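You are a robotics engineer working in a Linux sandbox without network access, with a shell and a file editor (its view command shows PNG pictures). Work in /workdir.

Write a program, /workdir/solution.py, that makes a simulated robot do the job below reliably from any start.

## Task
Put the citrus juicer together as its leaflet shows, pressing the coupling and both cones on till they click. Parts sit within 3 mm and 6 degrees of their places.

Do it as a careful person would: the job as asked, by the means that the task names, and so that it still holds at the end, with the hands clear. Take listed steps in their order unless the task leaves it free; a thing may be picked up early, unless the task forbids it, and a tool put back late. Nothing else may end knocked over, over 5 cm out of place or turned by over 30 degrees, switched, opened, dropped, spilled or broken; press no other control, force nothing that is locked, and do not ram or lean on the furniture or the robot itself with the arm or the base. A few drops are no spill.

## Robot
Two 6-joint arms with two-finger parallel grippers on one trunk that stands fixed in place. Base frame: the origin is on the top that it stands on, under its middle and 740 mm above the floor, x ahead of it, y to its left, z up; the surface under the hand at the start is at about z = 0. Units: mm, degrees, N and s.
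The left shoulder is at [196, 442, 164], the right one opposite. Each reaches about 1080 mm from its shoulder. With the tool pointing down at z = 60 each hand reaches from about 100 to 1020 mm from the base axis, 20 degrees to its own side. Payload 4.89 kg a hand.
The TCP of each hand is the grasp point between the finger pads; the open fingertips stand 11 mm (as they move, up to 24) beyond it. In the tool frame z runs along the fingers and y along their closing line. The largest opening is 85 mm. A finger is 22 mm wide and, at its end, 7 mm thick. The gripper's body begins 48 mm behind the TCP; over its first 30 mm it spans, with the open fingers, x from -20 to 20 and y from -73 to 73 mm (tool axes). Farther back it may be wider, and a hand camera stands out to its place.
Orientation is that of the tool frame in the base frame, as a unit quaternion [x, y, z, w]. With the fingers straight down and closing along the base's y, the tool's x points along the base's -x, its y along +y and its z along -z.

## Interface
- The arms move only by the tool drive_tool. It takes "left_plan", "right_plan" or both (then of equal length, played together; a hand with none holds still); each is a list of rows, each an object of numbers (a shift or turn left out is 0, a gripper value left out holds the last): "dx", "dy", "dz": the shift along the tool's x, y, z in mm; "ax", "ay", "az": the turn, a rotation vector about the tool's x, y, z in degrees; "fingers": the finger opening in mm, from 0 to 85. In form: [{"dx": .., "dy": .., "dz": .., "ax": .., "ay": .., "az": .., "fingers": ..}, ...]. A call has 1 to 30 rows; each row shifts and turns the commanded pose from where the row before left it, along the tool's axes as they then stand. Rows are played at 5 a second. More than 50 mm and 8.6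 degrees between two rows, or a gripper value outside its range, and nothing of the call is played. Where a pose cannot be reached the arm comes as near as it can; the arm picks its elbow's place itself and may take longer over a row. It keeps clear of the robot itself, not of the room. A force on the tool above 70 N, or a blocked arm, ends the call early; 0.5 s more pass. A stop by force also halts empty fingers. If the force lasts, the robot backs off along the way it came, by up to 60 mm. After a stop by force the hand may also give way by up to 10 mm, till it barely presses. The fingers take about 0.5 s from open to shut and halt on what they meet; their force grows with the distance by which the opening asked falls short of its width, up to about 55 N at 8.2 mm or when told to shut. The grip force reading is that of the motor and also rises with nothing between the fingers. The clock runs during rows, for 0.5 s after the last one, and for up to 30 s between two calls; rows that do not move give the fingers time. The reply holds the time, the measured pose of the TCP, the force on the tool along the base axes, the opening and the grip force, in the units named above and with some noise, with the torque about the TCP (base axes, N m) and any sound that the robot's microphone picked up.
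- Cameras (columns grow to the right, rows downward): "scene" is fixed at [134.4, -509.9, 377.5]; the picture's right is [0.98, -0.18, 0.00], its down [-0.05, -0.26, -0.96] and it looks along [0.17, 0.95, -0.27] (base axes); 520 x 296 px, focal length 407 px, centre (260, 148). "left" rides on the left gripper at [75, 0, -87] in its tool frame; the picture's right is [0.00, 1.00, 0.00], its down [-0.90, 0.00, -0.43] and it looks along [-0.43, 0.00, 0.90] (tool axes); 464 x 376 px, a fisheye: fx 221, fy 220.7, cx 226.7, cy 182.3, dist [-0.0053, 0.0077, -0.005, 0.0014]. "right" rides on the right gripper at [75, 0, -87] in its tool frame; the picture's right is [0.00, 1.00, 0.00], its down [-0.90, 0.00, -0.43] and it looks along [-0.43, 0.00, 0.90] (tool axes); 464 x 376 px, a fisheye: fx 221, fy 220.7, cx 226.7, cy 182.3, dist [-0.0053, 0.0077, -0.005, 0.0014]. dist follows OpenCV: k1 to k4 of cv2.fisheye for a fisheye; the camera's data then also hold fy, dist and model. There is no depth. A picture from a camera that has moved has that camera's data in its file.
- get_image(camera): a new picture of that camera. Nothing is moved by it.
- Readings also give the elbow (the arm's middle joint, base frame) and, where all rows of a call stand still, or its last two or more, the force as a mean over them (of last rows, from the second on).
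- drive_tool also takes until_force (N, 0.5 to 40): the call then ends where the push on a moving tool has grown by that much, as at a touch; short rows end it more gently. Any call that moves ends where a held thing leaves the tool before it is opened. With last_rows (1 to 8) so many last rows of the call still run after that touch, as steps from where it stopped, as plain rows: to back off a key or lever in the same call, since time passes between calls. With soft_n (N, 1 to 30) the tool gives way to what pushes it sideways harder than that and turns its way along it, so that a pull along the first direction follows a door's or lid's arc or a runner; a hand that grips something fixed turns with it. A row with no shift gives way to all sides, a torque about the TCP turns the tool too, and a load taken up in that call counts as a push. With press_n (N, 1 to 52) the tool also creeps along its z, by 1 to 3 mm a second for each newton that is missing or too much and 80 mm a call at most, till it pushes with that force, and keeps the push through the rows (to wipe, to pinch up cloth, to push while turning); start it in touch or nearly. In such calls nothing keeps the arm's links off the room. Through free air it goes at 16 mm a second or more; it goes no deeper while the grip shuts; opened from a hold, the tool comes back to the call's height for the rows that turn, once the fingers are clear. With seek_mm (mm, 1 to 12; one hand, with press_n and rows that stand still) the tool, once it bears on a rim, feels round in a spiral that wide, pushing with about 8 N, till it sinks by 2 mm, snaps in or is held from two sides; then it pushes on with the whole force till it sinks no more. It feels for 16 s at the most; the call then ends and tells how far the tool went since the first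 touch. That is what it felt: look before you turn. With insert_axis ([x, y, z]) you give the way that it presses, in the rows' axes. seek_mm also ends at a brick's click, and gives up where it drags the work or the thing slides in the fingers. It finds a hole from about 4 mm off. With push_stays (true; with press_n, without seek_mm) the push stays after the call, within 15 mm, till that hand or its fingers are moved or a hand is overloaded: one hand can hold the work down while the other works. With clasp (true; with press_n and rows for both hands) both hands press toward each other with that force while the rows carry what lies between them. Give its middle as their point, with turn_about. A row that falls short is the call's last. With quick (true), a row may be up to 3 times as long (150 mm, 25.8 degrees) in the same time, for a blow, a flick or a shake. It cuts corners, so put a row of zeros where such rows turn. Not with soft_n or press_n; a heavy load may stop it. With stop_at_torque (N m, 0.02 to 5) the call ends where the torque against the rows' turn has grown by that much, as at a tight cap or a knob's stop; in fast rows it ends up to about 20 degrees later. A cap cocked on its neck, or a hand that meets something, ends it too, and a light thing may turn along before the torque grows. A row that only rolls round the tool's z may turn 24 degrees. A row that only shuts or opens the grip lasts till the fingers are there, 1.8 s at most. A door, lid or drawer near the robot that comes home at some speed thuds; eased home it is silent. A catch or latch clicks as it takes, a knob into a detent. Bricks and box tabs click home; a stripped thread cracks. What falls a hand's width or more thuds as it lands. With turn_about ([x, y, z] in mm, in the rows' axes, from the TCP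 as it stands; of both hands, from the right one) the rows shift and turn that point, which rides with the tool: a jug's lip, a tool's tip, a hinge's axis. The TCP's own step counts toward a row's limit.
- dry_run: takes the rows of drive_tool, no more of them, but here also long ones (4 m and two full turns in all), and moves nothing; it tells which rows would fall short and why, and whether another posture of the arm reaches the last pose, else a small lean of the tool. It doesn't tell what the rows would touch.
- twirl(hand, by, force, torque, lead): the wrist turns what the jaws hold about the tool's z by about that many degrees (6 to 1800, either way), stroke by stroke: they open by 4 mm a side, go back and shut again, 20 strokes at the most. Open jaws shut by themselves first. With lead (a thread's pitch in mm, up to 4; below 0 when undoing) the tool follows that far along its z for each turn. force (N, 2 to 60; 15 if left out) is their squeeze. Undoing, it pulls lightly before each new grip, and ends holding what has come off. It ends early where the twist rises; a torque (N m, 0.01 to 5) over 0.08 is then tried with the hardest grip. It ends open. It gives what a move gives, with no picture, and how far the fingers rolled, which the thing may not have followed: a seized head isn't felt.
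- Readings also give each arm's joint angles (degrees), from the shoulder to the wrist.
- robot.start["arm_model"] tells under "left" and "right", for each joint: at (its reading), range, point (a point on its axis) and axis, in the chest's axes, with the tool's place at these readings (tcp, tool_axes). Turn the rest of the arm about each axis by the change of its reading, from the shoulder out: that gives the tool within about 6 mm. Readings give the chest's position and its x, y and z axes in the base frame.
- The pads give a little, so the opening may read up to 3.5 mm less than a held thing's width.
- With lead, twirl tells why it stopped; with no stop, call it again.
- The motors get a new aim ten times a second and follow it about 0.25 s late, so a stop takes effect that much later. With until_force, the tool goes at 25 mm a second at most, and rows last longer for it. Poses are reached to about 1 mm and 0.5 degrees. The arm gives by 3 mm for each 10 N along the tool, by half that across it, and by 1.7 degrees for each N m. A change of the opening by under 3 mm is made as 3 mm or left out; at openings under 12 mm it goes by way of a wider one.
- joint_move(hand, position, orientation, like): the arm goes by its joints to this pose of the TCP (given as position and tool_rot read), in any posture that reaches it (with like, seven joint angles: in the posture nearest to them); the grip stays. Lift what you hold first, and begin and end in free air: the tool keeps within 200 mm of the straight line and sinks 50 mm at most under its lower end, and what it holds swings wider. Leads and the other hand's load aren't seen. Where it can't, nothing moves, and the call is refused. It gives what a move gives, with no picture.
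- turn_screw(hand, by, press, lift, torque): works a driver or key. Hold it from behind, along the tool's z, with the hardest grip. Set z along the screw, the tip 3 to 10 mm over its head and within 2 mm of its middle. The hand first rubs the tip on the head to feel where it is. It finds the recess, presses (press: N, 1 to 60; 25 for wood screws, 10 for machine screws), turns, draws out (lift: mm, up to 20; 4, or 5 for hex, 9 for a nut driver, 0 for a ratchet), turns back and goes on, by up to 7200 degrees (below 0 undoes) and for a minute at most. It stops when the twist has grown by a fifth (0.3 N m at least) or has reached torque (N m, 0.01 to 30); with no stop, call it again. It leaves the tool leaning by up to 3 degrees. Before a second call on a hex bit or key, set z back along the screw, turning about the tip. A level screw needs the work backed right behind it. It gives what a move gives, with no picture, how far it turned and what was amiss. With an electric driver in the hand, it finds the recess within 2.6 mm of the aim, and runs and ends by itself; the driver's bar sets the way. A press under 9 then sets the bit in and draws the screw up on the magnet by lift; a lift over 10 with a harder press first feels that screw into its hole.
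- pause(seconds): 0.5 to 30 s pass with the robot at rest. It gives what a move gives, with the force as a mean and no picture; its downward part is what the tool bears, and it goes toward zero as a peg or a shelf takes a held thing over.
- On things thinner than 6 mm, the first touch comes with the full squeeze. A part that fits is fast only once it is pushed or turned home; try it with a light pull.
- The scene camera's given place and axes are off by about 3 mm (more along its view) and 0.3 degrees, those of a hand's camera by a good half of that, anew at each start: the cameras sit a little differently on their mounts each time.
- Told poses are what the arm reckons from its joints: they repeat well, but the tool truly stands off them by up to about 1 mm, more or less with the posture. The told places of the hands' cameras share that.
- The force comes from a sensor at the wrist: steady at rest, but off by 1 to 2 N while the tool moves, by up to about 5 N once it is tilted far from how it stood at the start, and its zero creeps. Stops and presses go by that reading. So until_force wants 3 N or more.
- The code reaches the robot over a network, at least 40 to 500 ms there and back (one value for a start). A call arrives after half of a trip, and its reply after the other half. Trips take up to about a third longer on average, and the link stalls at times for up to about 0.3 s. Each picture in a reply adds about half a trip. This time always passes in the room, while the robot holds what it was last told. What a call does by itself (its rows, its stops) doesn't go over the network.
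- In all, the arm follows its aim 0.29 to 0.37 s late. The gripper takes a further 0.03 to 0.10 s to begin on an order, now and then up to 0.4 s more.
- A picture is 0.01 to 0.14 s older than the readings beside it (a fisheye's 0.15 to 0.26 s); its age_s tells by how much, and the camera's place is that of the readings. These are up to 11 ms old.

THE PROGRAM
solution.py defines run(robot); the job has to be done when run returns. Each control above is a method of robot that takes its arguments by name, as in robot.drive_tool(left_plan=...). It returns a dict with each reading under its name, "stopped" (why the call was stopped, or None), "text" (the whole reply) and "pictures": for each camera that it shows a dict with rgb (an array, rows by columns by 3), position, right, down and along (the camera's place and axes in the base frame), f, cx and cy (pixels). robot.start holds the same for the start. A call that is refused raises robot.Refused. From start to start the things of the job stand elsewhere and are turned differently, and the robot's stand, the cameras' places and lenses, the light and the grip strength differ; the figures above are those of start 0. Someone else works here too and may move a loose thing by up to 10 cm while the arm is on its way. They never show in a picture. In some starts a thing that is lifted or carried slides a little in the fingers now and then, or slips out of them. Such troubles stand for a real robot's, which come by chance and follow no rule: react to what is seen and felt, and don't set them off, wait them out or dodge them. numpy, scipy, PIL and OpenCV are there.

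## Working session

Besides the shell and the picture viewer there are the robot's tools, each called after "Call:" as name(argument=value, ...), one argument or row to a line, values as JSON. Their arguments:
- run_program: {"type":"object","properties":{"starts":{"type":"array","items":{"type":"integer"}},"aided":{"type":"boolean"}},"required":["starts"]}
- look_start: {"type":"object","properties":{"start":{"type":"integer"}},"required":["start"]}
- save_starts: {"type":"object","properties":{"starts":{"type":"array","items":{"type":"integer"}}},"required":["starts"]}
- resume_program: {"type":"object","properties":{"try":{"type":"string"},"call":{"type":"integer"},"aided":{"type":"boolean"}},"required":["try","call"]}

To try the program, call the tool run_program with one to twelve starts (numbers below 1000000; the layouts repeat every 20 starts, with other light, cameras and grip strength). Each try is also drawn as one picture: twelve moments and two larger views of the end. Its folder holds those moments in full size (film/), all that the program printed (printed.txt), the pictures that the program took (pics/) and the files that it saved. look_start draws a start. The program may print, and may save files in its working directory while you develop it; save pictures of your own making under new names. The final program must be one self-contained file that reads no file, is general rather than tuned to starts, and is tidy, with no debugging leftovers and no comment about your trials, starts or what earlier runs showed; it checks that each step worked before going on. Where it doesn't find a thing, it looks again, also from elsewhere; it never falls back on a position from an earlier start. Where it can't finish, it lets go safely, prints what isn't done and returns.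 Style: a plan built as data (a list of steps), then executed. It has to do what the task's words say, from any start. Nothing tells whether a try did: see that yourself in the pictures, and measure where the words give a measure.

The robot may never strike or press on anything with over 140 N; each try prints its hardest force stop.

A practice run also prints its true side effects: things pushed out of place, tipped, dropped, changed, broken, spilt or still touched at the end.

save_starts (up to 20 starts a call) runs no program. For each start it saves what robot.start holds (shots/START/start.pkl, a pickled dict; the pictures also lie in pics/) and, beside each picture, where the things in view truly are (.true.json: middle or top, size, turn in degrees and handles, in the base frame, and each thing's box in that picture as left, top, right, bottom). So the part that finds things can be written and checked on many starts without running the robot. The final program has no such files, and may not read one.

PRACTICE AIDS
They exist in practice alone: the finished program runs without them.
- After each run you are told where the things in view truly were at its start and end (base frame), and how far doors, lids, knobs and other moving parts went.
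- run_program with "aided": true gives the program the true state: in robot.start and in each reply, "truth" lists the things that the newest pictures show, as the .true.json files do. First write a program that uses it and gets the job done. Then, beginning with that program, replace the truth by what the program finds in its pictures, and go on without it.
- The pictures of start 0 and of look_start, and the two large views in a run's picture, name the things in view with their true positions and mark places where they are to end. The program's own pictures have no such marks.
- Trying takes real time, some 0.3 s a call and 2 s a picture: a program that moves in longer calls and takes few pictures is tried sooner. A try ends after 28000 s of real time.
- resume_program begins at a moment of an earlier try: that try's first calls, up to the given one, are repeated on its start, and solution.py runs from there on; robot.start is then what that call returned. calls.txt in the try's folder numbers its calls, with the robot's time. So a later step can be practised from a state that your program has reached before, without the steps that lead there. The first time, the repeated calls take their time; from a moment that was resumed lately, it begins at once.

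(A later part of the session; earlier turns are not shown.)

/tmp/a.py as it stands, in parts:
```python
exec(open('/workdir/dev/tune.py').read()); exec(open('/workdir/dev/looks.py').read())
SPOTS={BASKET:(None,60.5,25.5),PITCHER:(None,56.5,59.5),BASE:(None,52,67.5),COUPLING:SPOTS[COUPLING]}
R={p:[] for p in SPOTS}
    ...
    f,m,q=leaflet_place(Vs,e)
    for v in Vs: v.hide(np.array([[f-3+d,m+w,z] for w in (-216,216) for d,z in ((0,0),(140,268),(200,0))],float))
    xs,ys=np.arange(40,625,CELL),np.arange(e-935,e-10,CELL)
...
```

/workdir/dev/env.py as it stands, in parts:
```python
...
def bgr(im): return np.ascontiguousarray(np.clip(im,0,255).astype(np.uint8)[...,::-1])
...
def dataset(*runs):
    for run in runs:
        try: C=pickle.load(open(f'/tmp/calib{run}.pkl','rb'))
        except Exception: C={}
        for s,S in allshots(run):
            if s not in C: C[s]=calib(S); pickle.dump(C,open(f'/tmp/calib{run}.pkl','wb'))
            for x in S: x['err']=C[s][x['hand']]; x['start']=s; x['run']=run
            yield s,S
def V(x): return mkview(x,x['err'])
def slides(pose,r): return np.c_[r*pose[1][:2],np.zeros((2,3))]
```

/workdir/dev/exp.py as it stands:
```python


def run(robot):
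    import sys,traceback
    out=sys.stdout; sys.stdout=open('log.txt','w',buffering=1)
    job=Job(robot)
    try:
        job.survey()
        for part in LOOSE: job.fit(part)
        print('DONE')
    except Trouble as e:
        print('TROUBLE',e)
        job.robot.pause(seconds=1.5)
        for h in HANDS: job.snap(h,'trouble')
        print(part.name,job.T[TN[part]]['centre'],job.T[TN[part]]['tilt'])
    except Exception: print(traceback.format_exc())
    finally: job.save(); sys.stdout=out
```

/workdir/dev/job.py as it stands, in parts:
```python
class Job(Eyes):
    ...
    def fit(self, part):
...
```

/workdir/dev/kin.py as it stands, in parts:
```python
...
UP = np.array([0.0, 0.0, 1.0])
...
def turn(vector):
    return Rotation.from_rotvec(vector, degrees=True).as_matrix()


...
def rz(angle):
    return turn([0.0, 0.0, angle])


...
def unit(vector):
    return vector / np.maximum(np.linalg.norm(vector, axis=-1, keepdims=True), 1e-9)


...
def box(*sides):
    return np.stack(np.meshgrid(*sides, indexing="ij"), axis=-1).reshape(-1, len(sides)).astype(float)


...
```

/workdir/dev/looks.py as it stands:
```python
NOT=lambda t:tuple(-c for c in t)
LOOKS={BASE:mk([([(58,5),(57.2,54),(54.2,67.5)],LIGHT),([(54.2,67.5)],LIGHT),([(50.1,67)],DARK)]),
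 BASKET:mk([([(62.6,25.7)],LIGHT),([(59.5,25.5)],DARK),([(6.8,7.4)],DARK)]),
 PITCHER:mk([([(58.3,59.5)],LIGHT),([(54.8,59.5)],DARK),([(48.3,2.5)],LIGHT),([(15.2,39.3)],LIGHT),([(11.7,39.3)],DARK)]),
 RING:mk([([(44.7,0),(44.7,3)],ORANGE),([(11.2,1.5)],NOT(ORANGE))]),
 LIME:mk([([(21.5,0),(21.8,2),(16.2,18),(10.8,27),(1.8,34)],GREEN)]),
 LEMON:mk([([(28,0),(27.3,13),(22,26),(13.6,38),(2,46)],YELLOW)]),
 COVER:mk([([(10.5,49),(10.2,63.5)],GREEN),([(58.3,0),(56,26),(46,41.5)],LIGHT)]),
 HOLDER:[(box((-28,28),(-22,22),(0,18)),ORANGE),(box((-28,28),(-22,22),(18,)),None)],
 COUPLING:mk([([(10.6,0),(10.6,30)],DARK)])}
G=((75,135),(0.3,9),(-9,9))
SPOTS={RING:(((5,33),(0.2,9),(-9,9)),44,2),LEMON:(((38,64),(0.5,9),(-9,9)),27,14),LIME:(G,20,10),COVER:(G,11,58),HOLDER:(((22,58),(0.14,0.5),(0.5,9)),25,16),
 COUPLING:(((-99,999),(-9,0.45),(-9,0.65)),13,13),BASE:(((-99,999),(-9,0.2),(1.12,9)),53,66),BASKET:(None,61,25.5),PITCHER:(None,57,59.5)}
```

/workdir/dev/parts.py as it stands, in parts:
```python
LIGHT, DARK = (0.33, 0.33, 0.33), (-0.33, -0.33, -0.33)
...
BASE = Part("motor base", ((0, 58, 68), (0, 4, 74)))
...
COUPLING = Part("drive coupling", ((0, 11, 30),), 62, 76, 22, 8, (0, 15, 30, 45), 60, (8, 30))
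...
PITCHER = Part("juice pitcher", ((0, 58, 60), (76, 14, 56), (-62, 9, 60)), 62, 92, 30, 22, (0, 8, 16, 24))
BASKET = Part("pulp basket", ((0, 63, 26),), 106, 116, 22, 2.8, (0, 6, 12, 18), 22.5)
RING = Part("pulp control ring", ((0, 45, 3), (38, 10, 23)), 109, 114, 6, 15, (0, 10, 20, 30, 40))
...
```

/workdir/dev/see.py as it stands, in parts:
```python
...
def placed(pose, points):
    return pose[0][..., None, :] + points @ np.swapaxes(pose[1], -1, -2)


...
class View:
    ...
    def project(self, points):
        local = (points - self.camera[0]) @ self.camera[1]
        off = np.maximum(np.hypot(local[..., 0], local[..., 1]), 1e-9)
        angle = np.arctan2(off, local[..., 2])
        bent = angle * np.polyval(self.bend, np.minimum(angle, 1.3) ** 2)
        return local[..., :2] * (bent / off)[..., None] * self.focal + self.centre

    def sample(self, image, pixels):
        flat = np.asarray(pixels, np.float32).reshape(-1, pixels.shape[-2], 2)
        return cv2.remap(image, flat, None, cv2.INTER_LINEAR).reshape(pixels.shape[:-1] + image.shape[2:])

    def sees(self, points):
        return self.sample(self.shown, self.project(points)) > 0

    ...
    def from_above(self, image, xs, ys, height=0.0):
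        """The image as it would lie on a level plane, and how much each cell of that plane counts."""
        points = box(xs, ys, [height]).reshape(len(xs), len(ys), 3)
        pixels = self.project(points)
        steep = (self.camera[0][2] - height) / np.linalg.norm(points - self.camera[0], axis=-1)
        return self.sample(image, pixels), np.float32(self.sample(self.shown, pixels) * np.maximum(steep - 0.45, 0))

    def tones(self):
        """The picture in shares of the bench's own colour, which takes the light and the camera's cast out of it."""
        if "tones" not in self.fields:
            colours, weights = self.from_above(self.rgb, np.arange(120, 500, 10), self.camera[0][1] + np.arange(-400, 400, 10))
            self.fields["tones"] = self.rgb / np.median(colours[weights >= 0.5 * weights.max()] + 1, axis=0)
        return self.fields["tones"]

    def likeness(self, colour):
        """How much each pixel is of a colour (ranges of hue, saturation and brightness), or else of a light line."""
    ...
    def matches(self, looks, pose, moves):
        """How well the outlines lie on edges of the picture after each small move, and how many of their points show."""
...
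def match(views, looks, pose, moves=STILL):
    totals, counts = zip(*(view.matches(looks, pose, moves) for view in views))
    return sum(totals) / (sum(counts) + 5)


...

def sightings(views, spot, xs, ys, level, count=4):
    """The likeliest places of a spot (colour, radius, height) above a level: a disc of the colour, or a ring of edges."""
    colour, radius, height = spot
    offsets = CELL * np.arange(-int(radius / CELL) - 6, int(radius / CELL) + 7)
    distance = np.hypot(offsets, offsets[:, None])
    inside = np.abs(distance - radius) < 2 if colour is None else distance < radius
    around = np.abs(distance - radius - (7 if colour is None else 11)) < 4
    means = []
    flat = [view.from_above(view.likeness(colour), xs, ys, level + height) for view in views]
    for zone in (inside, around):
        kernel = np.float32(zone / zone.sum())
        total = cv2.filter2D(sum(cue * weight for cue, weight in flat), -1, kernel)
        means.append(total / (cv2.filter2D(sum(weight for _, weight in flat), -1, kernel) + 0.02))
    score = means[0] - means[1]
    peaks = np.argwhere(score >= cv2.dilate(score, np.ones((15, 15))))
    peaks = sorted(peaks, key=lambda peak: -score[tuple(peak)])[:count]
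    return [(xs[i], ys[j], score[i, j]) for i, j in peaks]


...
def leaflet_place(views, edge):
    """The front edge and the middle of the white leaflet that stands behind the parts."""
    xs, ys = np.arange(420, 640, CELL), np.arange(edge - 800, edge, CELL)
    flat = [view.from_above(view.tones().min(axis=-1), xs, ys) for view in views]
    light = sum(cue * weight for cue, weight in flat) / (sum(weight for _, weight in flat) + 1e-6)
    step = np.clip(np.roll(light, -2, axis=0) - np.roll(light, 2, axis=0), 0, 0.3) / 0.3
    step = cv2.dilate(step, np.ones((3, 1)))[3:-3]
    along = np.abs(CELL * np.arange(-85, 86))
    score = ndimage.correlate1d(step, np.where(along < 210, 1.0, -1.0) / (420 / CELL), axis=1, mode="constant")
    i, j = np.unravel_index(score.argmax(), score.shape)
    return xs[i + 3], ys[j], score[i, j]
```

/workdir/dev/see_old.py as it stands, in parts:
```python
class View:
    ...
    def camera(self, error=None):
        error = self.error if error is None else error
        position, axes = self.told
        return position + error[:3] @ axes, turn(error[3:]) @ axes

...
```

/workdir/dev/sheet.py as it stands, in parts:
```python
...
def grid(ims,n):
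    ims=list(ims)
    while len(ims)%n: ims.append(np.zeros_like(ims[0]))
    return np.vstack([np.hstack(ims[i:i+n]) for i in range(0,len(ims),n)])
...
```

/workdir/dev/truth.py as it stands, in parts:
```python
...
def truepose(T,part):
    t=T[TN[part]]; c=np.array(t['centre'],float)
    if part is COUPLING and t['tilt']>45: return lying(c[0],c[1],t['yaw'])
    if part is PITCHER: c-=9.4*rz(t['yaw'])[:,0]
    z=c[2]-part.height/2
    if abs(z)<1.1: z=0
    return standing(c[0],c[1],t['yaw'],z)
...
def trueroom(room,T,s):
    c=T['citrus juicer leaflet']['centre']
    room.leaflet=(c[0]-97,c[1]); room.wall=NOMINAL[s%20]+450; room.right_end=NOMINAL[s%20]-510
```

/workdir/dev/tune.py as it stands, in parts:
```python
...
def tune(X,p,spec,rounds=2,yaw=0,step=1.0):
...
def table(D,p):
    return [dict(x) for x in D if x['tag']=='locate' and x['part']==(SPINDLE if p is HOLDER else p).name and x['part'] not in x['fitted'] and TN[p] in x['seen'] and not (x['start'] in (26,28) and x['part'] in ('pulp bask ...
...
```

```bash
cd /workdir && python - <<'E'
s=open('/workdir/dev/see.py').read()
a=s.index("    inside = np.abs(distance - radius) < 2");b=s.index("    peaks = np.argwhere")
s=s[:a]+'''    inside = np.abs(distance - radius) < 2 if colour is None else distance < radius
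    around = np.abs(distance - radius - (7 if colour is None else 11)) < 4
    cue = mosaic(views, lambda view: view.likeness(colour), xs, ys, level + height)
    score = cv2.filter2D(cue, -1, inside / inside.sum() - around / around.sum())
'''+s[b:]
s=s.replace('''def sightings(''','''def mosaic(views, image_of, xs, ys, height=0.0):
    flat = [view.from_above(image_of(view), xs, ys, height) for view in views]
    return sum(cue * weight for cue, weight in flat) / (sum(weight for _, weight in flat) + 0.02)


def sightings(''')
s=s.replace('''    flat = [view.from_above(view.tones().min(axis=-1), xs, ys) for view in views]
    light = sum(cue * weight for cue, weight in flat) / (sum(weight for _, weight in flat) + 1e-6)
''','''    light = mosaic(views, lambda view: view.tones().min(axis=-1), xs, ys)
''')
open('/workdir/dev/see.py','w').write(s)
s=open('/tmp/a.py').read()
s=s.replace("SPOTS={BASKET:(None,60.5,25.5),PITCHER:(None,56.5,59.5),BASE:(None,52,67.5),COUPLING:SPOTS[COUPLING]}","SPOTS.update({BASKET:(None,60.5,25.5),PITCHER:(None,56.5,59.5),BASE:(None,52,67.5)})")
s=s.replace("    for v in Vs: v.hide","    c=T['citrus juicer leaflet']['centre']\n    if abs(f-c[0]+97)>6 or abs(m-c[1])>8: print('leaflet',s,f,m,c)\n    for v in Vs: v.hide")
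open('/tmp/a.py','w').write(s)
E
time python /tmp/a.py
```

```text
[799. 802. 805.]
pulp control ring  ranks [ 0 32] dist max 4.5 score [0.63 0.89 0.93] false [0.1  0.14] [(17, 0.63, 0.05, 'drive spindle'), (18, 0.71, 0.12, 'drive spindle'), (31, 0.86, 0.12, 'drive spindle')]
lemon cone         ranks [ 0 32] dist max 5.0 score [0.84 0.9  0.93] false [0. 0.] [(2, 0.84, 0.0, 'brass thumb nut'), (17, 0.89, 0.0, 'pulp control ring'), (27, 0.89, 0.0, '[328. 455.]')]
lime cone          ranks [ 0 32] dist max 6.0 score [0.88 0.91 0.93] false [0.29 0.63] [(13, 0.94, 0.63, '[622. 494.]'), (18, 0.9, 0.36, 'dust cover'), (28, 0.94, 0.36, 'dust cover')]
dust cover         ranks [ 0 32] dist max 5.0 score [0.68 0.86 0.9 ] false [0.28 0.51] [(10, 0.87, 0.51, 'lime cone'), (13, 0.68, 0.29, 'lime cone'), (28, 0.89, 0.45, 'lime cone')]
spindle holder     ranks [ 0 32] dist max 4.2 score [0.7  0.76 0.78] false [0.11 0.32] [(17, 0.7, 0.29, 'pulp control ring'), (7, 0.78, 0.32, 'pulp control ring'), (2, 0.78, 0.31, 'pulp control ring')]
drive coupling     ranks [ 0 32] dist max 5.4 score [0.62 0.67 0.83] false [0.54 0.59] [(17, 0.62, 0.51, '[ 91. 491.]'), (19, 0.65, 0.53, '[40. 11.]'), (24, 0.67, 0.53, '[109. 485.]')]
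motor base         ranks [ 0 32] dist max 4.1 score [0.83 1.06 1.21] false [0.3  0.62] [(7, 1.07, 0.62, 'pulp basket'), (1, 0.89, 0.37, 'pulp basket'), (31, 0.83, 0.27, '[ 64. 284.]')]
pulp basket        ranks [ 0 32] dist max 4.5 score [1.15 1.18 1.33] false [0.39 0.52] [(12, 1.17, 0.5, 'juicer motor base'), (3, 1.16, 0.45, 'juice pitcher'), (6, 1.18, 0.46, 'juicer motor base')]
juice pitcher      ranks [ 0 27  5] dist max 3.8 score [0.46 0.52 0.77] false [0.55 0.79] [(27, 0.53, 0.73, 'pulp basket'), (9, 0.46, 0.53, 'juicer motor base'), (18, 0.51, 0.54, 'pulp basket')]
real	0m27.334s
user	0m27.065s
sys	0m0.769s
```

```bash
cd /workdir && cat > /tmp/a.py <<'E'
exec(open('/workdir/dev/tune.py').read()); exec(open('/workdir/dev/looks.py').read())
D=[x for s,S in dataset(20,21) for x in S if x['tag'] in('locate','survey','left')]
rows=[]
ang=np.radians(np.arange(-180,0,0.5)); zs=np.arange(55,0,-0.5)
P=np.stack([57.8*np.cos(ang)+0*zs[:,None],57.8*np.sin(ang)+0*zs[:,None],zs[:,None]+0*ang],-1)
C=[]
for x in D:
    if 'juicer motor base' not in x['seen']: continue
    t=truepose(x['truth'],BASE); e=(np.array(x['pic']['position'])-t[0])@t[1]-[0,-58,25]
    C.append((-unit(e)[1]/np.linalg.norm(e),-unit(e)[1],np.linalg.norm(e),x))
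C.sort(key=lambda c:-c[0]); n=0
for q,c,d,x in C[:260:6]:
    v=V(x); t=truepose(x['truth'],BASE)
    if not v.sees(placed(t,P[60:61,130:230])).all(): continue
    t,_=fit([v],LOOKS[BASE],t,slides(t,3))
    rows.append(lab(bgr(v.sample(v.rgb,v.project(placed(t,P)))*1.4),f"{x['start']} {x['tag']} c{c:.2f} d{d:.0f}"))
A=grid(rows[:20],4)
ims=[]
for p,w,z in ((PITCHER,200,52),(RING,100,23)):
    for x in table(D,p)[::3][:6]:
        v=V(x); t=truepose(x['truth'],p); t,_=fit([v],LOOKS[p],t,slides(t,3))
        g=(np.arange(240)-119.5)*w/240; Q=box(g[::-1],g,[z]).reshape(240,240,3)[...,[1,0,2]]
        im=v.sample(v.rgb,v.project(placed(t,Q))); m=np.median(im)
        ims.append(bgr((im-m)*(4 if p is PITCHER else 1.2)+128))
cv2.imwrite('/workdir/v/a.png',np.vstack([A,grid(ims,6)]))
E
time python /tmp/a.py
```

```text
real	0m3.226s
user	0m3.133s
sys	0m0.316s
```

View /workdir/v/a.png

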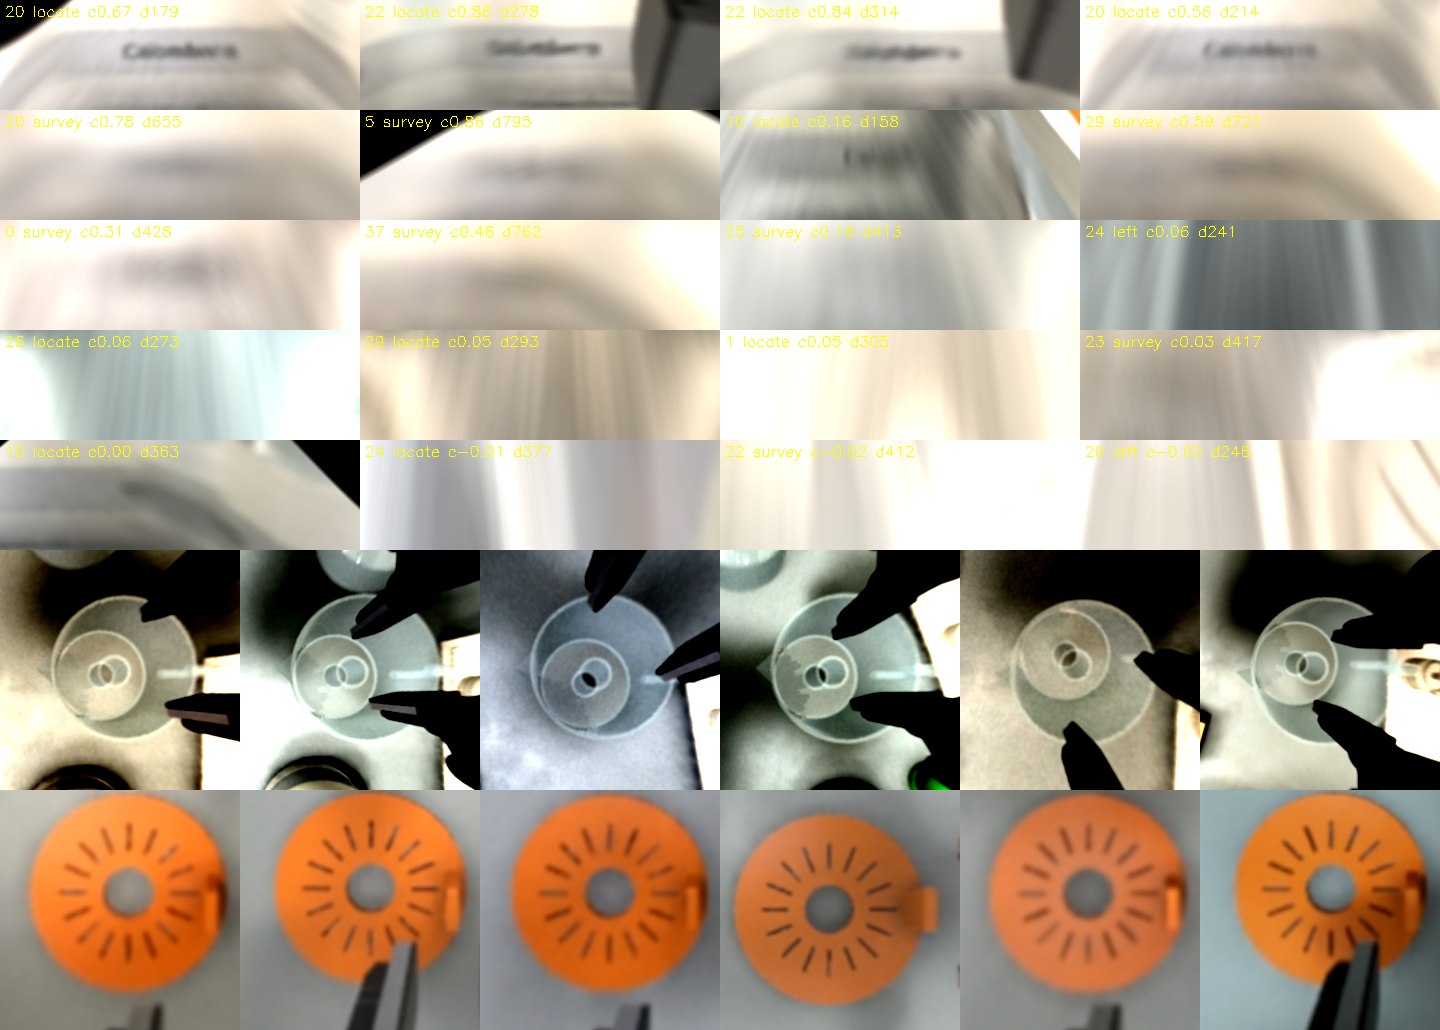

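```bash
cd /workdir && cat >> dev/see.py <<'E'


def bearings(view, marks, position, yaws, facing=None):
    """For each yaw, how well an upright part's marks match, and how many of their points show."""
    step = yaws[1] - yaws[0]
    moves = np.zeros((5, 3)), turn(step * np.arange(-2, 3)[:, None] * UP)
    result = np.zeros((2, len(yaws)))
    for first in range(0, len(yaws), 5):
        pose = position, rz(yaws[first] + 2 * step)
        if facing is None or unit(view.camera[0] - placed(pose, marks[0][0]).mean(axis=0)) @ pose[1] @ facing > 0.45:
            result[0, first:first + 5], result[1, first:first + 5] = view.matches(marks, pose, moves)
    return result
E
cat > /tmp/a.py <<'E'
exec(open('/workdir/dev/tune.py').read()); exec(open('/workdir/dev/looks.py').read())
D=[x for s,S in dataset(20,21) for x in S if x['tag'] in('locate','survey')]
def prep(X,p):
    out=[]
    for x in X:
        v=V(x); t=truepose(x['truth'],p); q,sc=fit([v],LOOKS[p],t,slides(t,4))
        if sc>0.3: out.append((x,v,q))
    return out
def opt(Y,make,x,steps=(2,1,.5)):
    x=np.array(x,float); f=lambda x:np.mean([match([v],make(x),q)[0] for _,v,q in Y]); best=f(x)
    for st in steps:
      for rep in range(2):
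        for i in range(len(x)):
            for sg in (1,-1):
                while True:
                    c=x.copy(); c[i]+=sg*st; b=f(c)
                    if b>best+0.002: best,x=b,c
                    else: break
    print(x,'%.2f'%best); return x
Y=prep(table(D,PITCHER),PITCHER)
B=lambda t:lambda x:[(box((x[0],x[1]),(-x[2],x[2]),(x[3],x[4])),t)]
opt(Y,B(LIGHT),[58,88,4,48,56]); opt(Y,B(LIGHT),[81,89,4,12,56]); opt(Y,B(LIGHT),[54,88,4,10,16])
opt(Y,lambda x:[(np.array([[-x[0],x[1],x[2]],[-x[0],-x[1],x[2]],[-x[3],0,x[4]]]),LIGHT)],[57,11,59.5,70,59.5])
Y=prep(table(D,RING),RING)
opt(Y,B(None),[35,41,9,3,23],(1,.5)); opt(Y,lambda x:[(box((x[0],x[1]),(-x[2],x[2]),(x[3],)),LIGHT)],[35,41,9,23],(1,.5))
opt(Y,lambda x:[(box((x[0],x[1]),(-x[2],x[2]),(x[3],))@rz(a).T,DARK) for a in range(45,360,45)],[19,32,1,3],(1,.5,.25))
Y=prep(table(D,BASKET),BASKET)
opt(Y,lambda x:[(box((x[0],x[1]),(-x[2],x[2]),(x[3],))@rz(a).T,DARK) for a in range(0,360,45)],[18,38,1,2.3],(1,.5,.25))
E
time python /tmp/a.py
```

```text
[56. 94.  2. 48. 56.] 0.09
[55.  91.   2.5 12.  56. ] 0.23
[55.  82.   3.5 13.  19.5] 0.36
[55.  19.  60.5 59.5 59.5] 0.28
[35.5 41.   8.   2.  22. ] 0.34
[36. 41.  8. 21.] 0.34
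[20.   31.5   1.25  3.  ] 0.63
[20.   38.    1.25  3.8 ] 0.68
real	0m6.986s
user	0m6.789s
sys	0m0.388s
```

```bash
cd /workdir && ls -la . dev && cat mk.sh && cat dev/kin.py
```

```text
.:
total 88
drwxr-xr-x  8 agent agent  4096 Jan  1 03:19 .
drwxr-xr-x 22 root  root   4096 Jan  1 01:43 ..
drwxr-xr-x  2 agent agent  4096 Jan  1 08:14 dev
-rwxr-xr-x  1 agent agent   139 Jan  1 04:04 mk.sh
drwxr-xr-x  2 agent agent  4096 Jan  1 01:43 pics
drwxr-xr-x 55 agent agent  4096 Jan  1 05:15 runs
drwxr-xr-x 22 agent agent  4096 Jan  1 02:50 shots
-rw-r--r--  1 agent agent 42223 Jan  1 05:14 solution.py
drwxr-xr-x  3 agent agent  4096 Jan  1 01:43 start0
-rw-r--r--  1 agent agent   977 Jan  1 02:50 tab.py
drwxr-xr-x  2 agent agent  4096 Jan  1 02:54 v

dev:
total 156
drwxr-xr-x 2 agent agent  4096 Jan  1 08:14 .
drwxr-xr-x 8 agent agent  4096 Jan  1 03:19 ..
-rw-r--r-- 1 agent agent  3809 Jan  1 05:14 aid.py
-rw-r--r-- 1 agent agent  1095 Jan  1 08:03 brief.py
-rw-r--r-- 1 agent agent   394 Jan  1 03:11 cal8.pkl
-rw-r--r-- 1 agent agent   728 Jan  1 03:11 cal8b.pkl
-rw-r--r-- 1 agent agent  3012 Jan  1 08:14 env.py
-rw-r--r-- 1 agent agent   520 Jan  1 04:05 exp.py
-rw-r--r-- 1 agent agent  2146 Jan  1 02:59 exp_dry.py
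-rw-r--r-- 1 agent agent   453 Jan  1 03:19 exp_survey.py
-rw-r--r-- 1 agent agent  3112 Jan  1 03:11 geo.py
-rw-r--r-- 1 agent agent  9074 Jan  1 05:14 job.py
-rw-r--r-- 1 agent agent  6638 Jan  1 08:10 kin.py
-rw-r--r-- 1 agent agent  2153 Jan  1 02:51 lib0.py
-rw-r--r-- 1 agent agent  1078 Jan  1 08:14 looks.py
-rw-r--r-- 1 agent agent  5323 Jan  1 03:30 mech.py
-rw-r--r-- 1 agent agent 10632 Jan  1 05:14 motion.py
-rw-r--r-- 1 agent agent  5976 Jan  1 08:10 parts.py
-rw-r--r-- 1 agent agent   370 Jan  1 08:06 pick.py
-rw-r--r-- 1 agent agent  5316 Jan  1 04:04 plan.py
-rw-r--r-- 1 agent agent   920 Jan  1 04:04 reach.py
-rw-r--r-- 1 agent agent 10547 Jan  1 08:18 see.py
-rw-r--r-- 1 agent agent  3660 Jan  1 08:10 see_old.py
-rw-r--r-- 1 agent agent   691 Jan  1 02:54 sheet.py
-rw-r--r-- 1 agent agent   312 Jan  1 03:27 show.py
-rw-r--r-- 1 agent agent   620 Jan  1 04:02 truth.py
-rw-r--r-- 1 agent agent  2383 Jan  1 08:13 tune.py
-rw-r--r-- 1 agent agent   796 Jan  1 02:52 und.py
-rw-r--r-- 1 agent agent  2137 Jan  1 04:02 why.py
#!/bin/bash
cd /workdir; cat dev/kin.py dev/motion.py dev/parts.py dev/plan.py dev/truth.py dev/aid.py dev/job.py dev/exp.py > solution.py
import math
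from dataclasses import dataclass
from typing import NamedTuple

import cv2
import numpy as np
from scipy import ndimage
from scipy.optimize import least_squares
from scipy.sparse.csgraph import shortest_path
from scipy.spatial.transform import Rotation

UP = np.array([0.0, 0.0, 1.0])
DOWN = np.diag([-1.0, 1.0, -1.0])
HANDS = ("left", "right")


def turn(vector):
    return Rotation.from_rotvec(vector, degrees=True).as_matrix()


def turn_of(matrix):
    return Rotation.from_matrix(matrix).as_rotvec(degrees=True)


def rz(angle):
    return turn([0.0, 0.0, angle])


def ry(angle):
    return turn([0.0, angle, 0.0])


def unit(vector):
    return vector / np.maximum(np.linalg.norm(vector, axis=-1, keepdims=True), 1e-9)


def wrap(angle, period=360.0):
    return (angle + period / 2) % period - period / 2


def apply(axes, vector):
    return (axes @ np.asarray(vector, float)[..., None])[..., 0]


def compose(outer, inner):
    return outer[0] + apply(outer[1], inner[0]), outer[1] @ inner[1]


def inverse(pose):
    return -pose[1].T @ pose[0], pose[1].T


def raised(pose, height, back=0.0):
    return pose[0] + height * UP - back * pose[1][..., 2], pose[1]


def heading_of(vector):
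    return math.degrees(math.atan2(vector[1], vector[0]))


def circle(radius, height, count=72):
    angle = np.linspace(0, 2 * np.pi, count, endpoint=False)
    return np.stack([radius * np.cos(angle), radius * np.sin(angle), np.full(count, float(height))], axis=-1)


def box(*sides):
    return np.stack(np.meshgrid(*sides, indexing="ij"), axis=-1).reshape(-1, len(sides)).astype(float)


def lathe(*profile):
    return np.vstack([circle(radius, height, 48) for radius, height in profile])


def tip_reach(gap):
    return float(np.interp(gap, [0, 20, 40, 60, 85], [24.0, 24.0, 22.7, 18.9, 11.0]))


def hand_balls(gap):
    tip, half = tip_reach(gap), gap / 2
    balls = [(0, 0, -135, 42), (0, 0, -105, 40), (82, 0, -98, 26), (52, 0, -112, 16)]
    for s in (-1, 1):
        balls += [(0, s * 18, -74, 27), (0, s * (46 + 0.12 * gap), -68, 19), (0, s * (33 + 0.25 * gap), tip - 68, 17),
                  (0, s * (half + 14), tip - 48, 16), (0, s * (half + 5), tip - 28, 12),
                  (6, s * (half + 3.5), tip - 7, 6), (-6, s * (half + 3.5), tip - 7, 6)]
    return np.array(balls, float)


class Arm:
    LATERAL, SHOULDER_OUT, ELBOW_OUT, UPPER, FORE, WRIST, TOOL = 134.0, 138.0, 7.0, 425.0, 392.0, 100.0, 242.0

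    def __init__(self, hand, start):
        model = start["arm_model"][hand]
        self.side = 1.0 if hand == "left" else -1.0
        self.root = np.array(start["chest position"]) + model["point"][0]
        self.limits = np.delete(np.array(model["range"]), 2, axis=0)

    def frames(self, joints):
        q = np.radians(np.atleast_2d(joints))[:, :, None]
        heading = -self.side * q[:, 0]
        ahead = np.hstack([np.cos(heading), np.sin(heading), 0 * heading])
        inward = self.side * np.cross(ahead, UP)
        elbow = self.root + self.UPPER * (np.sin(q[:, 1]) * ahead + np.cos(q[:, 1]) * UP)
        fore = q[:, 1] + q[:, 2]
        wrist = elbow + self.FORE * (np.sin(fore) * ahead + np.cos(fore) * UP)
        pitch = fore - q[:, 3]
        out = np.cos(pitch) * ahead - np.sin(pitch) * UP
        z = -(np.cos(pitch) * UP + np.sin(pitch) * ahead) * np.sin(q[:, 4]) + inward * np.cos(q[:, 4])
        x = -out * np.cos(q[:, 5]) + self.side * np.cross(z, out) * np.sin(q[:, 5])
        centre = wrist + self.LATERAL * inward + self.WRIST * out
        return inward, elbow, wrist, out, centre, np.stack([x, np.cross(z, x), z], axis=-1)

    def pose(self, joints):
        *_, centre, axes = self.frames(joints)
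        return centre + self.TOOL * axes[..., 2], axes

    def joints(self, position, axes):
        axes = np.reshape(axes, (-1, 3, 3))
        z = axes[..., 2]
        centre = np.reshape(position, (-1, 3)) - self.TOOL * z - self.root
        with np.errstate(invalid="ignore"):
            heading = np.arctan2(centre[:, 1], centre[:, 0]) + self.side * np.arcsin(self.LATERAL / np.hypot(*centre[:, :2].T))
            ahead = np.stack([np.cos(heading), np.sin(heading), 0 * heading], axis=-1)
            inward = self.side * np.cross(ahead, UP)
            out = unit(self.side * np.cross(inward, z))
            wrist = centre - self.WRIST * out
            far, high = (wrist * ahead).sum(-1), wrist[:, 2]
            bend = np.arccos((far ** 2 + high ** 2 - self.UPPER ** 2 - self.FORE ** 2) / (2 * self.UPPER * self.FORE))
            lift = np.arctan2(far, high) - np.arctan2(self.FORE * np.sin(bend), self.UPPER + self.FORE * np.cos(bend))
            pitch = np.arctan2(-out[:, 2], (out * ahead).sum(-1))
            x = axes[..., 0]
            roll = np.arctan2(self.side * (x * np.cross(z, out)).sum(-1), -(x * out).sum(-1))
            q = np.degrees(np.stack([-self.side * heading, lift, bend, lift + bend - pitch,
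                                     np.arccos((z * inward).sum(-1)), roll], axis=-1))
        return q

    def links(self, joints):
        inward, elbow, wrist, out, centre, axes = self.frames(joints)
        root = self.root + 0 * inward
        z = axes[..., 2]
        return [(root - 140 * UP, root + 20 * UP, 62, 4),
                (root + 60 * inward, root + 158 * inward, 60, 3),
                (root + 138 * inward + 0.15 * (elbow - root), root + 138 * inward + 0.9 * (elbow - root), 52, 7),
                (elbow + 20 * inward, elbow + 147 * inward, 58, 4),
                (elbow + 7 * inward + 0.15 * (wrist - elbow), wrist + 7 * inward, 41, 9),
                (wrist - 13 * inward, wrist + 127 * inward, 42, 5),
                (centre - 110 * out, centre + 10 * out, 42, 4),
                (centre - 20 * z, centre + 80 * z, 42, 4)]

    def balls(self, joints, gap, load=()):
        groups = []
        for a, b, radius, count in self.links(joints):
            points = a[:, None] + np.linspace(0, 1, count)[:, None] * (b - a)[:, None]
            groups.append((points, np.full(count, float(radius))))
        position, axes = self.pose(joints)
        local = np.vstack([hand_balls(gap), np.reshape(load, (-1, 4))])
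        groups.append((position[:, None] + local[:, :3] @ axes.transpose(0, 2, 1), local[:, 3]))
        return groups


def between(first, second):
    (p, r), (q, s) = first, second
    square = (p ** 2).sum(-1)[:, :, None] + (q ** 2).sum(-1)[:, None, :] - 2 * p @ q.transpose(0, 2, 1)
    return (np.sqrt(np.maximum(square, 0)) - r[:, None] - s).min(axis=(1, 2))


def joined(groups):
    return np.concatenate([g[0] for g in groups], axis=1), np.concatenate([g[1] for g in groups])
```

```bash
cd /workdir && cat dev/motion.py
```

```text
class Trouble(Exception):
    pass


MAST = np.vstack([np.linspace([12, 0, 110, 22], [-160, 0, 780, 22], 24),
                  [[-145, 0, 900, 85], [0, 0, 40, 45], [50, 0, 100, 32], [-40, 0, 100, 32]]])
HEADROOM = 100.0


class Room:
    def __init__(self):
        self.posts = {}
        self.wall = 560.0
        self.leaflet = None
        self.right_end = None

    def from_fixtures(self, points, radii):
        x, y, z = np.moveaxis(points, -1, 0)
        gaps = [self.wall - 10 - y]
        if self.leaflet is None:
            gaps.append(np.maximum(450 - x, z - 280))
        else:
            front, middle = self.leaflet
            slope = (front - x) * 0.885 + z * 0.466
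            gaps.append(np.maximum.reduce([slope, z - 268, np.abs(y - middle) - 213]) - 12)
            gaps.append(np.maximum.reduce([slope, z - 268, y - self.right_end + 40]) - 12)
            gaps.append(np.maximum(z - 25, y - self.right_end))
            gaps.append(np.maximum(z - 115, y - self.right_end + 60))
            gaps.append(front + 190 - x)
        return (np.minimum.reduce(gaps) - radii).min(axis=1)

    def from_things(self, points, radii, skip=()):
        x, y, z = np.moveaxis(points, -1, 0)
        gaps = np.full(x.shape, np.inf)
        for px, py, radius, height in [post for thing, posts in self.posts.items() if thing not in skip for post in posts]:
            side, top = np.hypot(x - px, y - py) - radius, z - height
            gaps = np.minimum(gaps, np.where((side > 0) & (top > 0), np.hypot(side, top), np.maximum(side, top)) - 4)
        return (gaps - radii).min(axis=1)


def rows_through(poses):
    rows = []
    for (p, axes), (q, next_axes) in zip(poses, poses[1:]):
        values = [*(axes.T @ (q - p)), *turn_of(axes.T @ next_axes)]
        rows.append(dict(zip(("dx", "dy", "dz", "ax", "ay", "az"), map(float, values))))
    return rows


def blend(start, end, share):
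    return start[0] + share * (end[0] - start[0]), turn(share * turn_of(end[1] @ start[1].T)) @ start[1]


def apart(first, second):
    return np.linalg.norm(first[0] - second[0]), np.linalg.norm(turn_of(first[1] @ second[1].T))


def straight(start, end, step):
    distance, angle = apart(start, end)
    count = max(1, math.ceil(distance / step), math.ceil(angle / 7.8))
    return [blend(start, end, (i + 1) / count) for i in range(count)]


class Body:
    def __init__(self, robot):
        self.robot = robot
        self.state = robot.start
        self.arms = {hand: Arm(hand, robot.start) for hand in HANDS}
        self.room = Room()
        self.loads = {hand: () for hand in HANDS}
        self.aims = {hand: self.pose(hand) for hand in HANDS}
        self.clicks = 0
        self.random = np.random.default_rng(0)

    def other(self, hand):
        return HANDS[1 - HANDS.index(hand)]

    def pose(self, hand):
        return np.array(self.state[hand + "_position"]), Rotation.from_quat(self.state[hand + "_tool_rot"]).as_matrix()

    def joints(self, hand):
        return np.delete(self.state[hand + "_joint angles"], 2)

    def gap(self, hand):
        return self.state[hand + "_finger_gap"]

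    def shape(self, hand):
        return self.arms[hand].balls(self.joints(hand), self.gap(hand), self.loads[hand])

    def slack(self, hand, joints, gap, load=(), skip=(), floor=0.0, partner=True):
        arm = self.arms[hand]
        joints = np.atleast_2d(joints)
        result = np.full(len(joints), -999.0)
        with np.errstate(invalid="ignore"):
            valid = ((joints > arm.limits[:, 0] + 4) & (joints < arm.limits[:, 1] - 3)).all(axis=1)
            valid &= (joints[:, 2] > 14) & (np.abs(joints[:, 4] - 90) < 62)
        if not valid.any():
            return result
        groups = arm.balls(joints[valid], gap, load)
        moving, wrist, tool = joined(groups[1:]), joined(groups[5:]), groups[8]
        beside = self.shape(self.other(hand))
        result[valid] = np.minimum.reduce([
            between(joined(groups[:3]), wrist) - 34,
            between(joined(groups[4:6]), (tool[0][:, 2:], tool[1][2:])) - 25,
            between(moving, (MAST[None, :, :3], MAST[:, 3])) - 12,
            between(moving, joined(beside if partner else beside[:1])) - 40,
            self.room.from_fixtures(*joined(groups[2:])),
            self.room.from_things(*moving, skip),
            (wrist[0][..., 2] - wrist[1])[:, wrist[1] > 8].min(axis=1) - floor])
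        return result

    def force(self, hand):
        return np.array(self.state[hand + "_force"])

    def listen(self, reply):
        self.clicks += any(word in str(reply.get("heard", "")) for word in ("snap", "click"))
        return reply

    def drive(self, hand, rows, **options):
        for first in range(0, len(rows), 30):
            self.state = self.listen(self.robot.drive_tool(**{hand + "_plan": rows[first:first + 30]}, **options))
            if self.state["stopped"]:
                self.aims[hand] = self.pose(hand)
                break
        return self.state["stopped"]

    def follow(self, hand, poses, fingers=None, **options):
        """Drives through the poses. Rows count from the commanded pose, which is kept track of here."""
        rows = rows_through([self.aims[hand], *poses])
        if fingers is not None:
            rows[0]["fingers"] = float(fingers)
        self.aims[hand] = poses[-1]
        stopped = self.drive(hand, rows, **options)
        if not stopped and np.linalg.norm(self.force(hand)) < 4.5:
            self.aims[hand] = blend(poses[-1], self.pose(hand), 0.3)
        return stopped

    def line(self, hand, pose, step=40.0, **options):
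        return self.follow(hand, straight(self.aims[hand], pose, step), **options)

    def shift(self, hand, height, step=40.0, **options):
        return self.line(hand, raised(self.aims[hand], height), step, **options)

    def grip(self, hand, gap):
        self.drive(hand, [{"fingers": float(gap)}, {}, {}])

    def route(self, hand, start, goal, gap, load=()):
        arm = self.arms[hand]

        def slack(joints):
            return self.slack(hand, joints, gap, load, floor=HEADROOM)

        def free(a, b):
            count = int(np.abs(b - a).max() / 2.5) + 3
            along = np.linspace(0, 1, count)
            least = np.minimum(np.minimum(ends[0] * (a is start) * (1 - along), ends[1] * (b is goal) * along) - 1, -1)
            return (slack(a + along[:, None] * (b - a)) >= least).all()

        ends = np.minimum(slack([start, goal]), 0)
        if free(start, goal):
            return [start, goal]
        nodes = [start, goal]
        for spread in (8, 18, 35):
            share = self.random.uniform(0, 1, (60, 1)).round(1).clip(0, 1)
            share[:15], share[15:30] = 0, 1
            position, axes = arm.pose(start + share * (goal - start))
            position = position + self.random.normal(0, 3 * spread, (60, 3)) + UP * self.random.uniform(20, 220, (60, 1))
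            vias = arm.joints(position, axes)
            vias[:, 5] = (start + share * (goal - start))[:, 5] + self.random.normal(0, spread, 60)
            nodes += list(vias[slack(vias) > 5][:30])
            table = np.array(nodes)
            cost = np.linalg.norm((table[:, None] - table) * [1, 1, 1, 0.6, 0.6, 0.3], axis=-1) + 10
            known = set()
            for _ in range(150):
                before = shortest_path(cost, indices=0, return_predecessors=True)[1]
                if before[1] < 0:
                    break
                chain = [1]
                while chain[0] != 0:
                    chain.insert(0, before[chain[0]])
                for i, j in zip(chain, chain[1:]):
                    if (i, j) not in known and not free(nodes[i], nodes[j]):
                        cost[i, j] = cost[j, i] = np.inf
                        break
                    known.add((i, j))
                else:
                    return [nodes[i] for i in chain]
        return None

    def sweep(self, hand, route, step=44.0, angle=7.5):
        fine = np.vstack([np.linspace(a, b, int(np.abs(b - a).max() / 0.3) + 2) for a, b in zip(route, route[1:])])
        position, axes = self.arms[hand].pose(fine)
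        swing = np.degrees(Rotation.from_matrix(axes[1:] @ axes[:-1].transpose(0, 2, 1)).magnitude())
        effort = np.maximum(np.linalg.norm(np.diff(position, axis=0), axis=1) / step, swing / angle)
        effort = np.concatenate([[0], np.cumsum(effort)])
        picks = np.searchsorted(effort, np.linspace(0, effort[-1], math.ceil(effort[-1] * 1.08) + 2)).clip(0, len(fine) - 1)
        return list(zip(position[picks], axes[picks]))

    def in_reach(self, hand, poses, gap):
        if len(poses) > 31:
            poses = [poses[i] for i in np.linspace(0, len(poses) - 1, 31).round().astype(int)]
        rows = rows_through([self.pose(hand)] + poses[1:])
        rows[0]["fingers"] = float(np.clip(gap, 0, 85))
        return "fall short" not in self.robot.dry_run(**{hand + "_plan": rows})["text"]

    def travel_to(self, hand, goal, fingers=None):
        gap = max(self.gap(hand), fingers or 0)
        for _ in range(3):
            route = self.route(hand, self.joints(hand), goal, gap, self.loads[hand])
            if route is None:
                break
            poses = self.sweep(hand, route)
            if not self.in_reach(hand, poses, gap):
                continue
            stopped = self.follow(hand, straight(self.aims[hand], poses[1], 46) + poses[2:], fingers)
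            if stopped or apart(self.pose(hand), poses[-1])[0] > 6:
                raise Trouble(f"the {hand} arm didn't get through ({stopped})")
            return True
        return False

    def travel(self, hand, pose, fingers=None):
        return self.travel_to(hand, self.arms[hand].joints(*pose)[0], fingers)

    def make_room(self, hand, joints, gap, load=()):
        idle = self.other(hand)
        worker = joined(self.arms[hand].balls(joints, gap, load)[1:])
        if between(worker, joined(self.shape(idle))).min() > 110:
            return True
        rests = np.array([[heading, lift, 55 - lift, 55, 90, 0] for heading in range(-60, 91, 15) for lift in (-12, 0)], float)
        rests = rests[self.slack(idle, rests, 85) > 5]
        shapes = joined(self.arms[idle].balls(rests, 85))
        room = np.array([between(worker, (points[None], shapes[1])).min() for points in shapes[0]])
        if between(worker, joined(self.shape(idle))).min() > max(room.max(initial=0) - 15, 42):
            return True
        order = np.argsort(-np.minimum(room, 200) + 0.1 * np.abs(rests[:, 0]))
        return any(self.travel_to(idle, rests[i]) for i in order[:4] if room[i] > 40)
```

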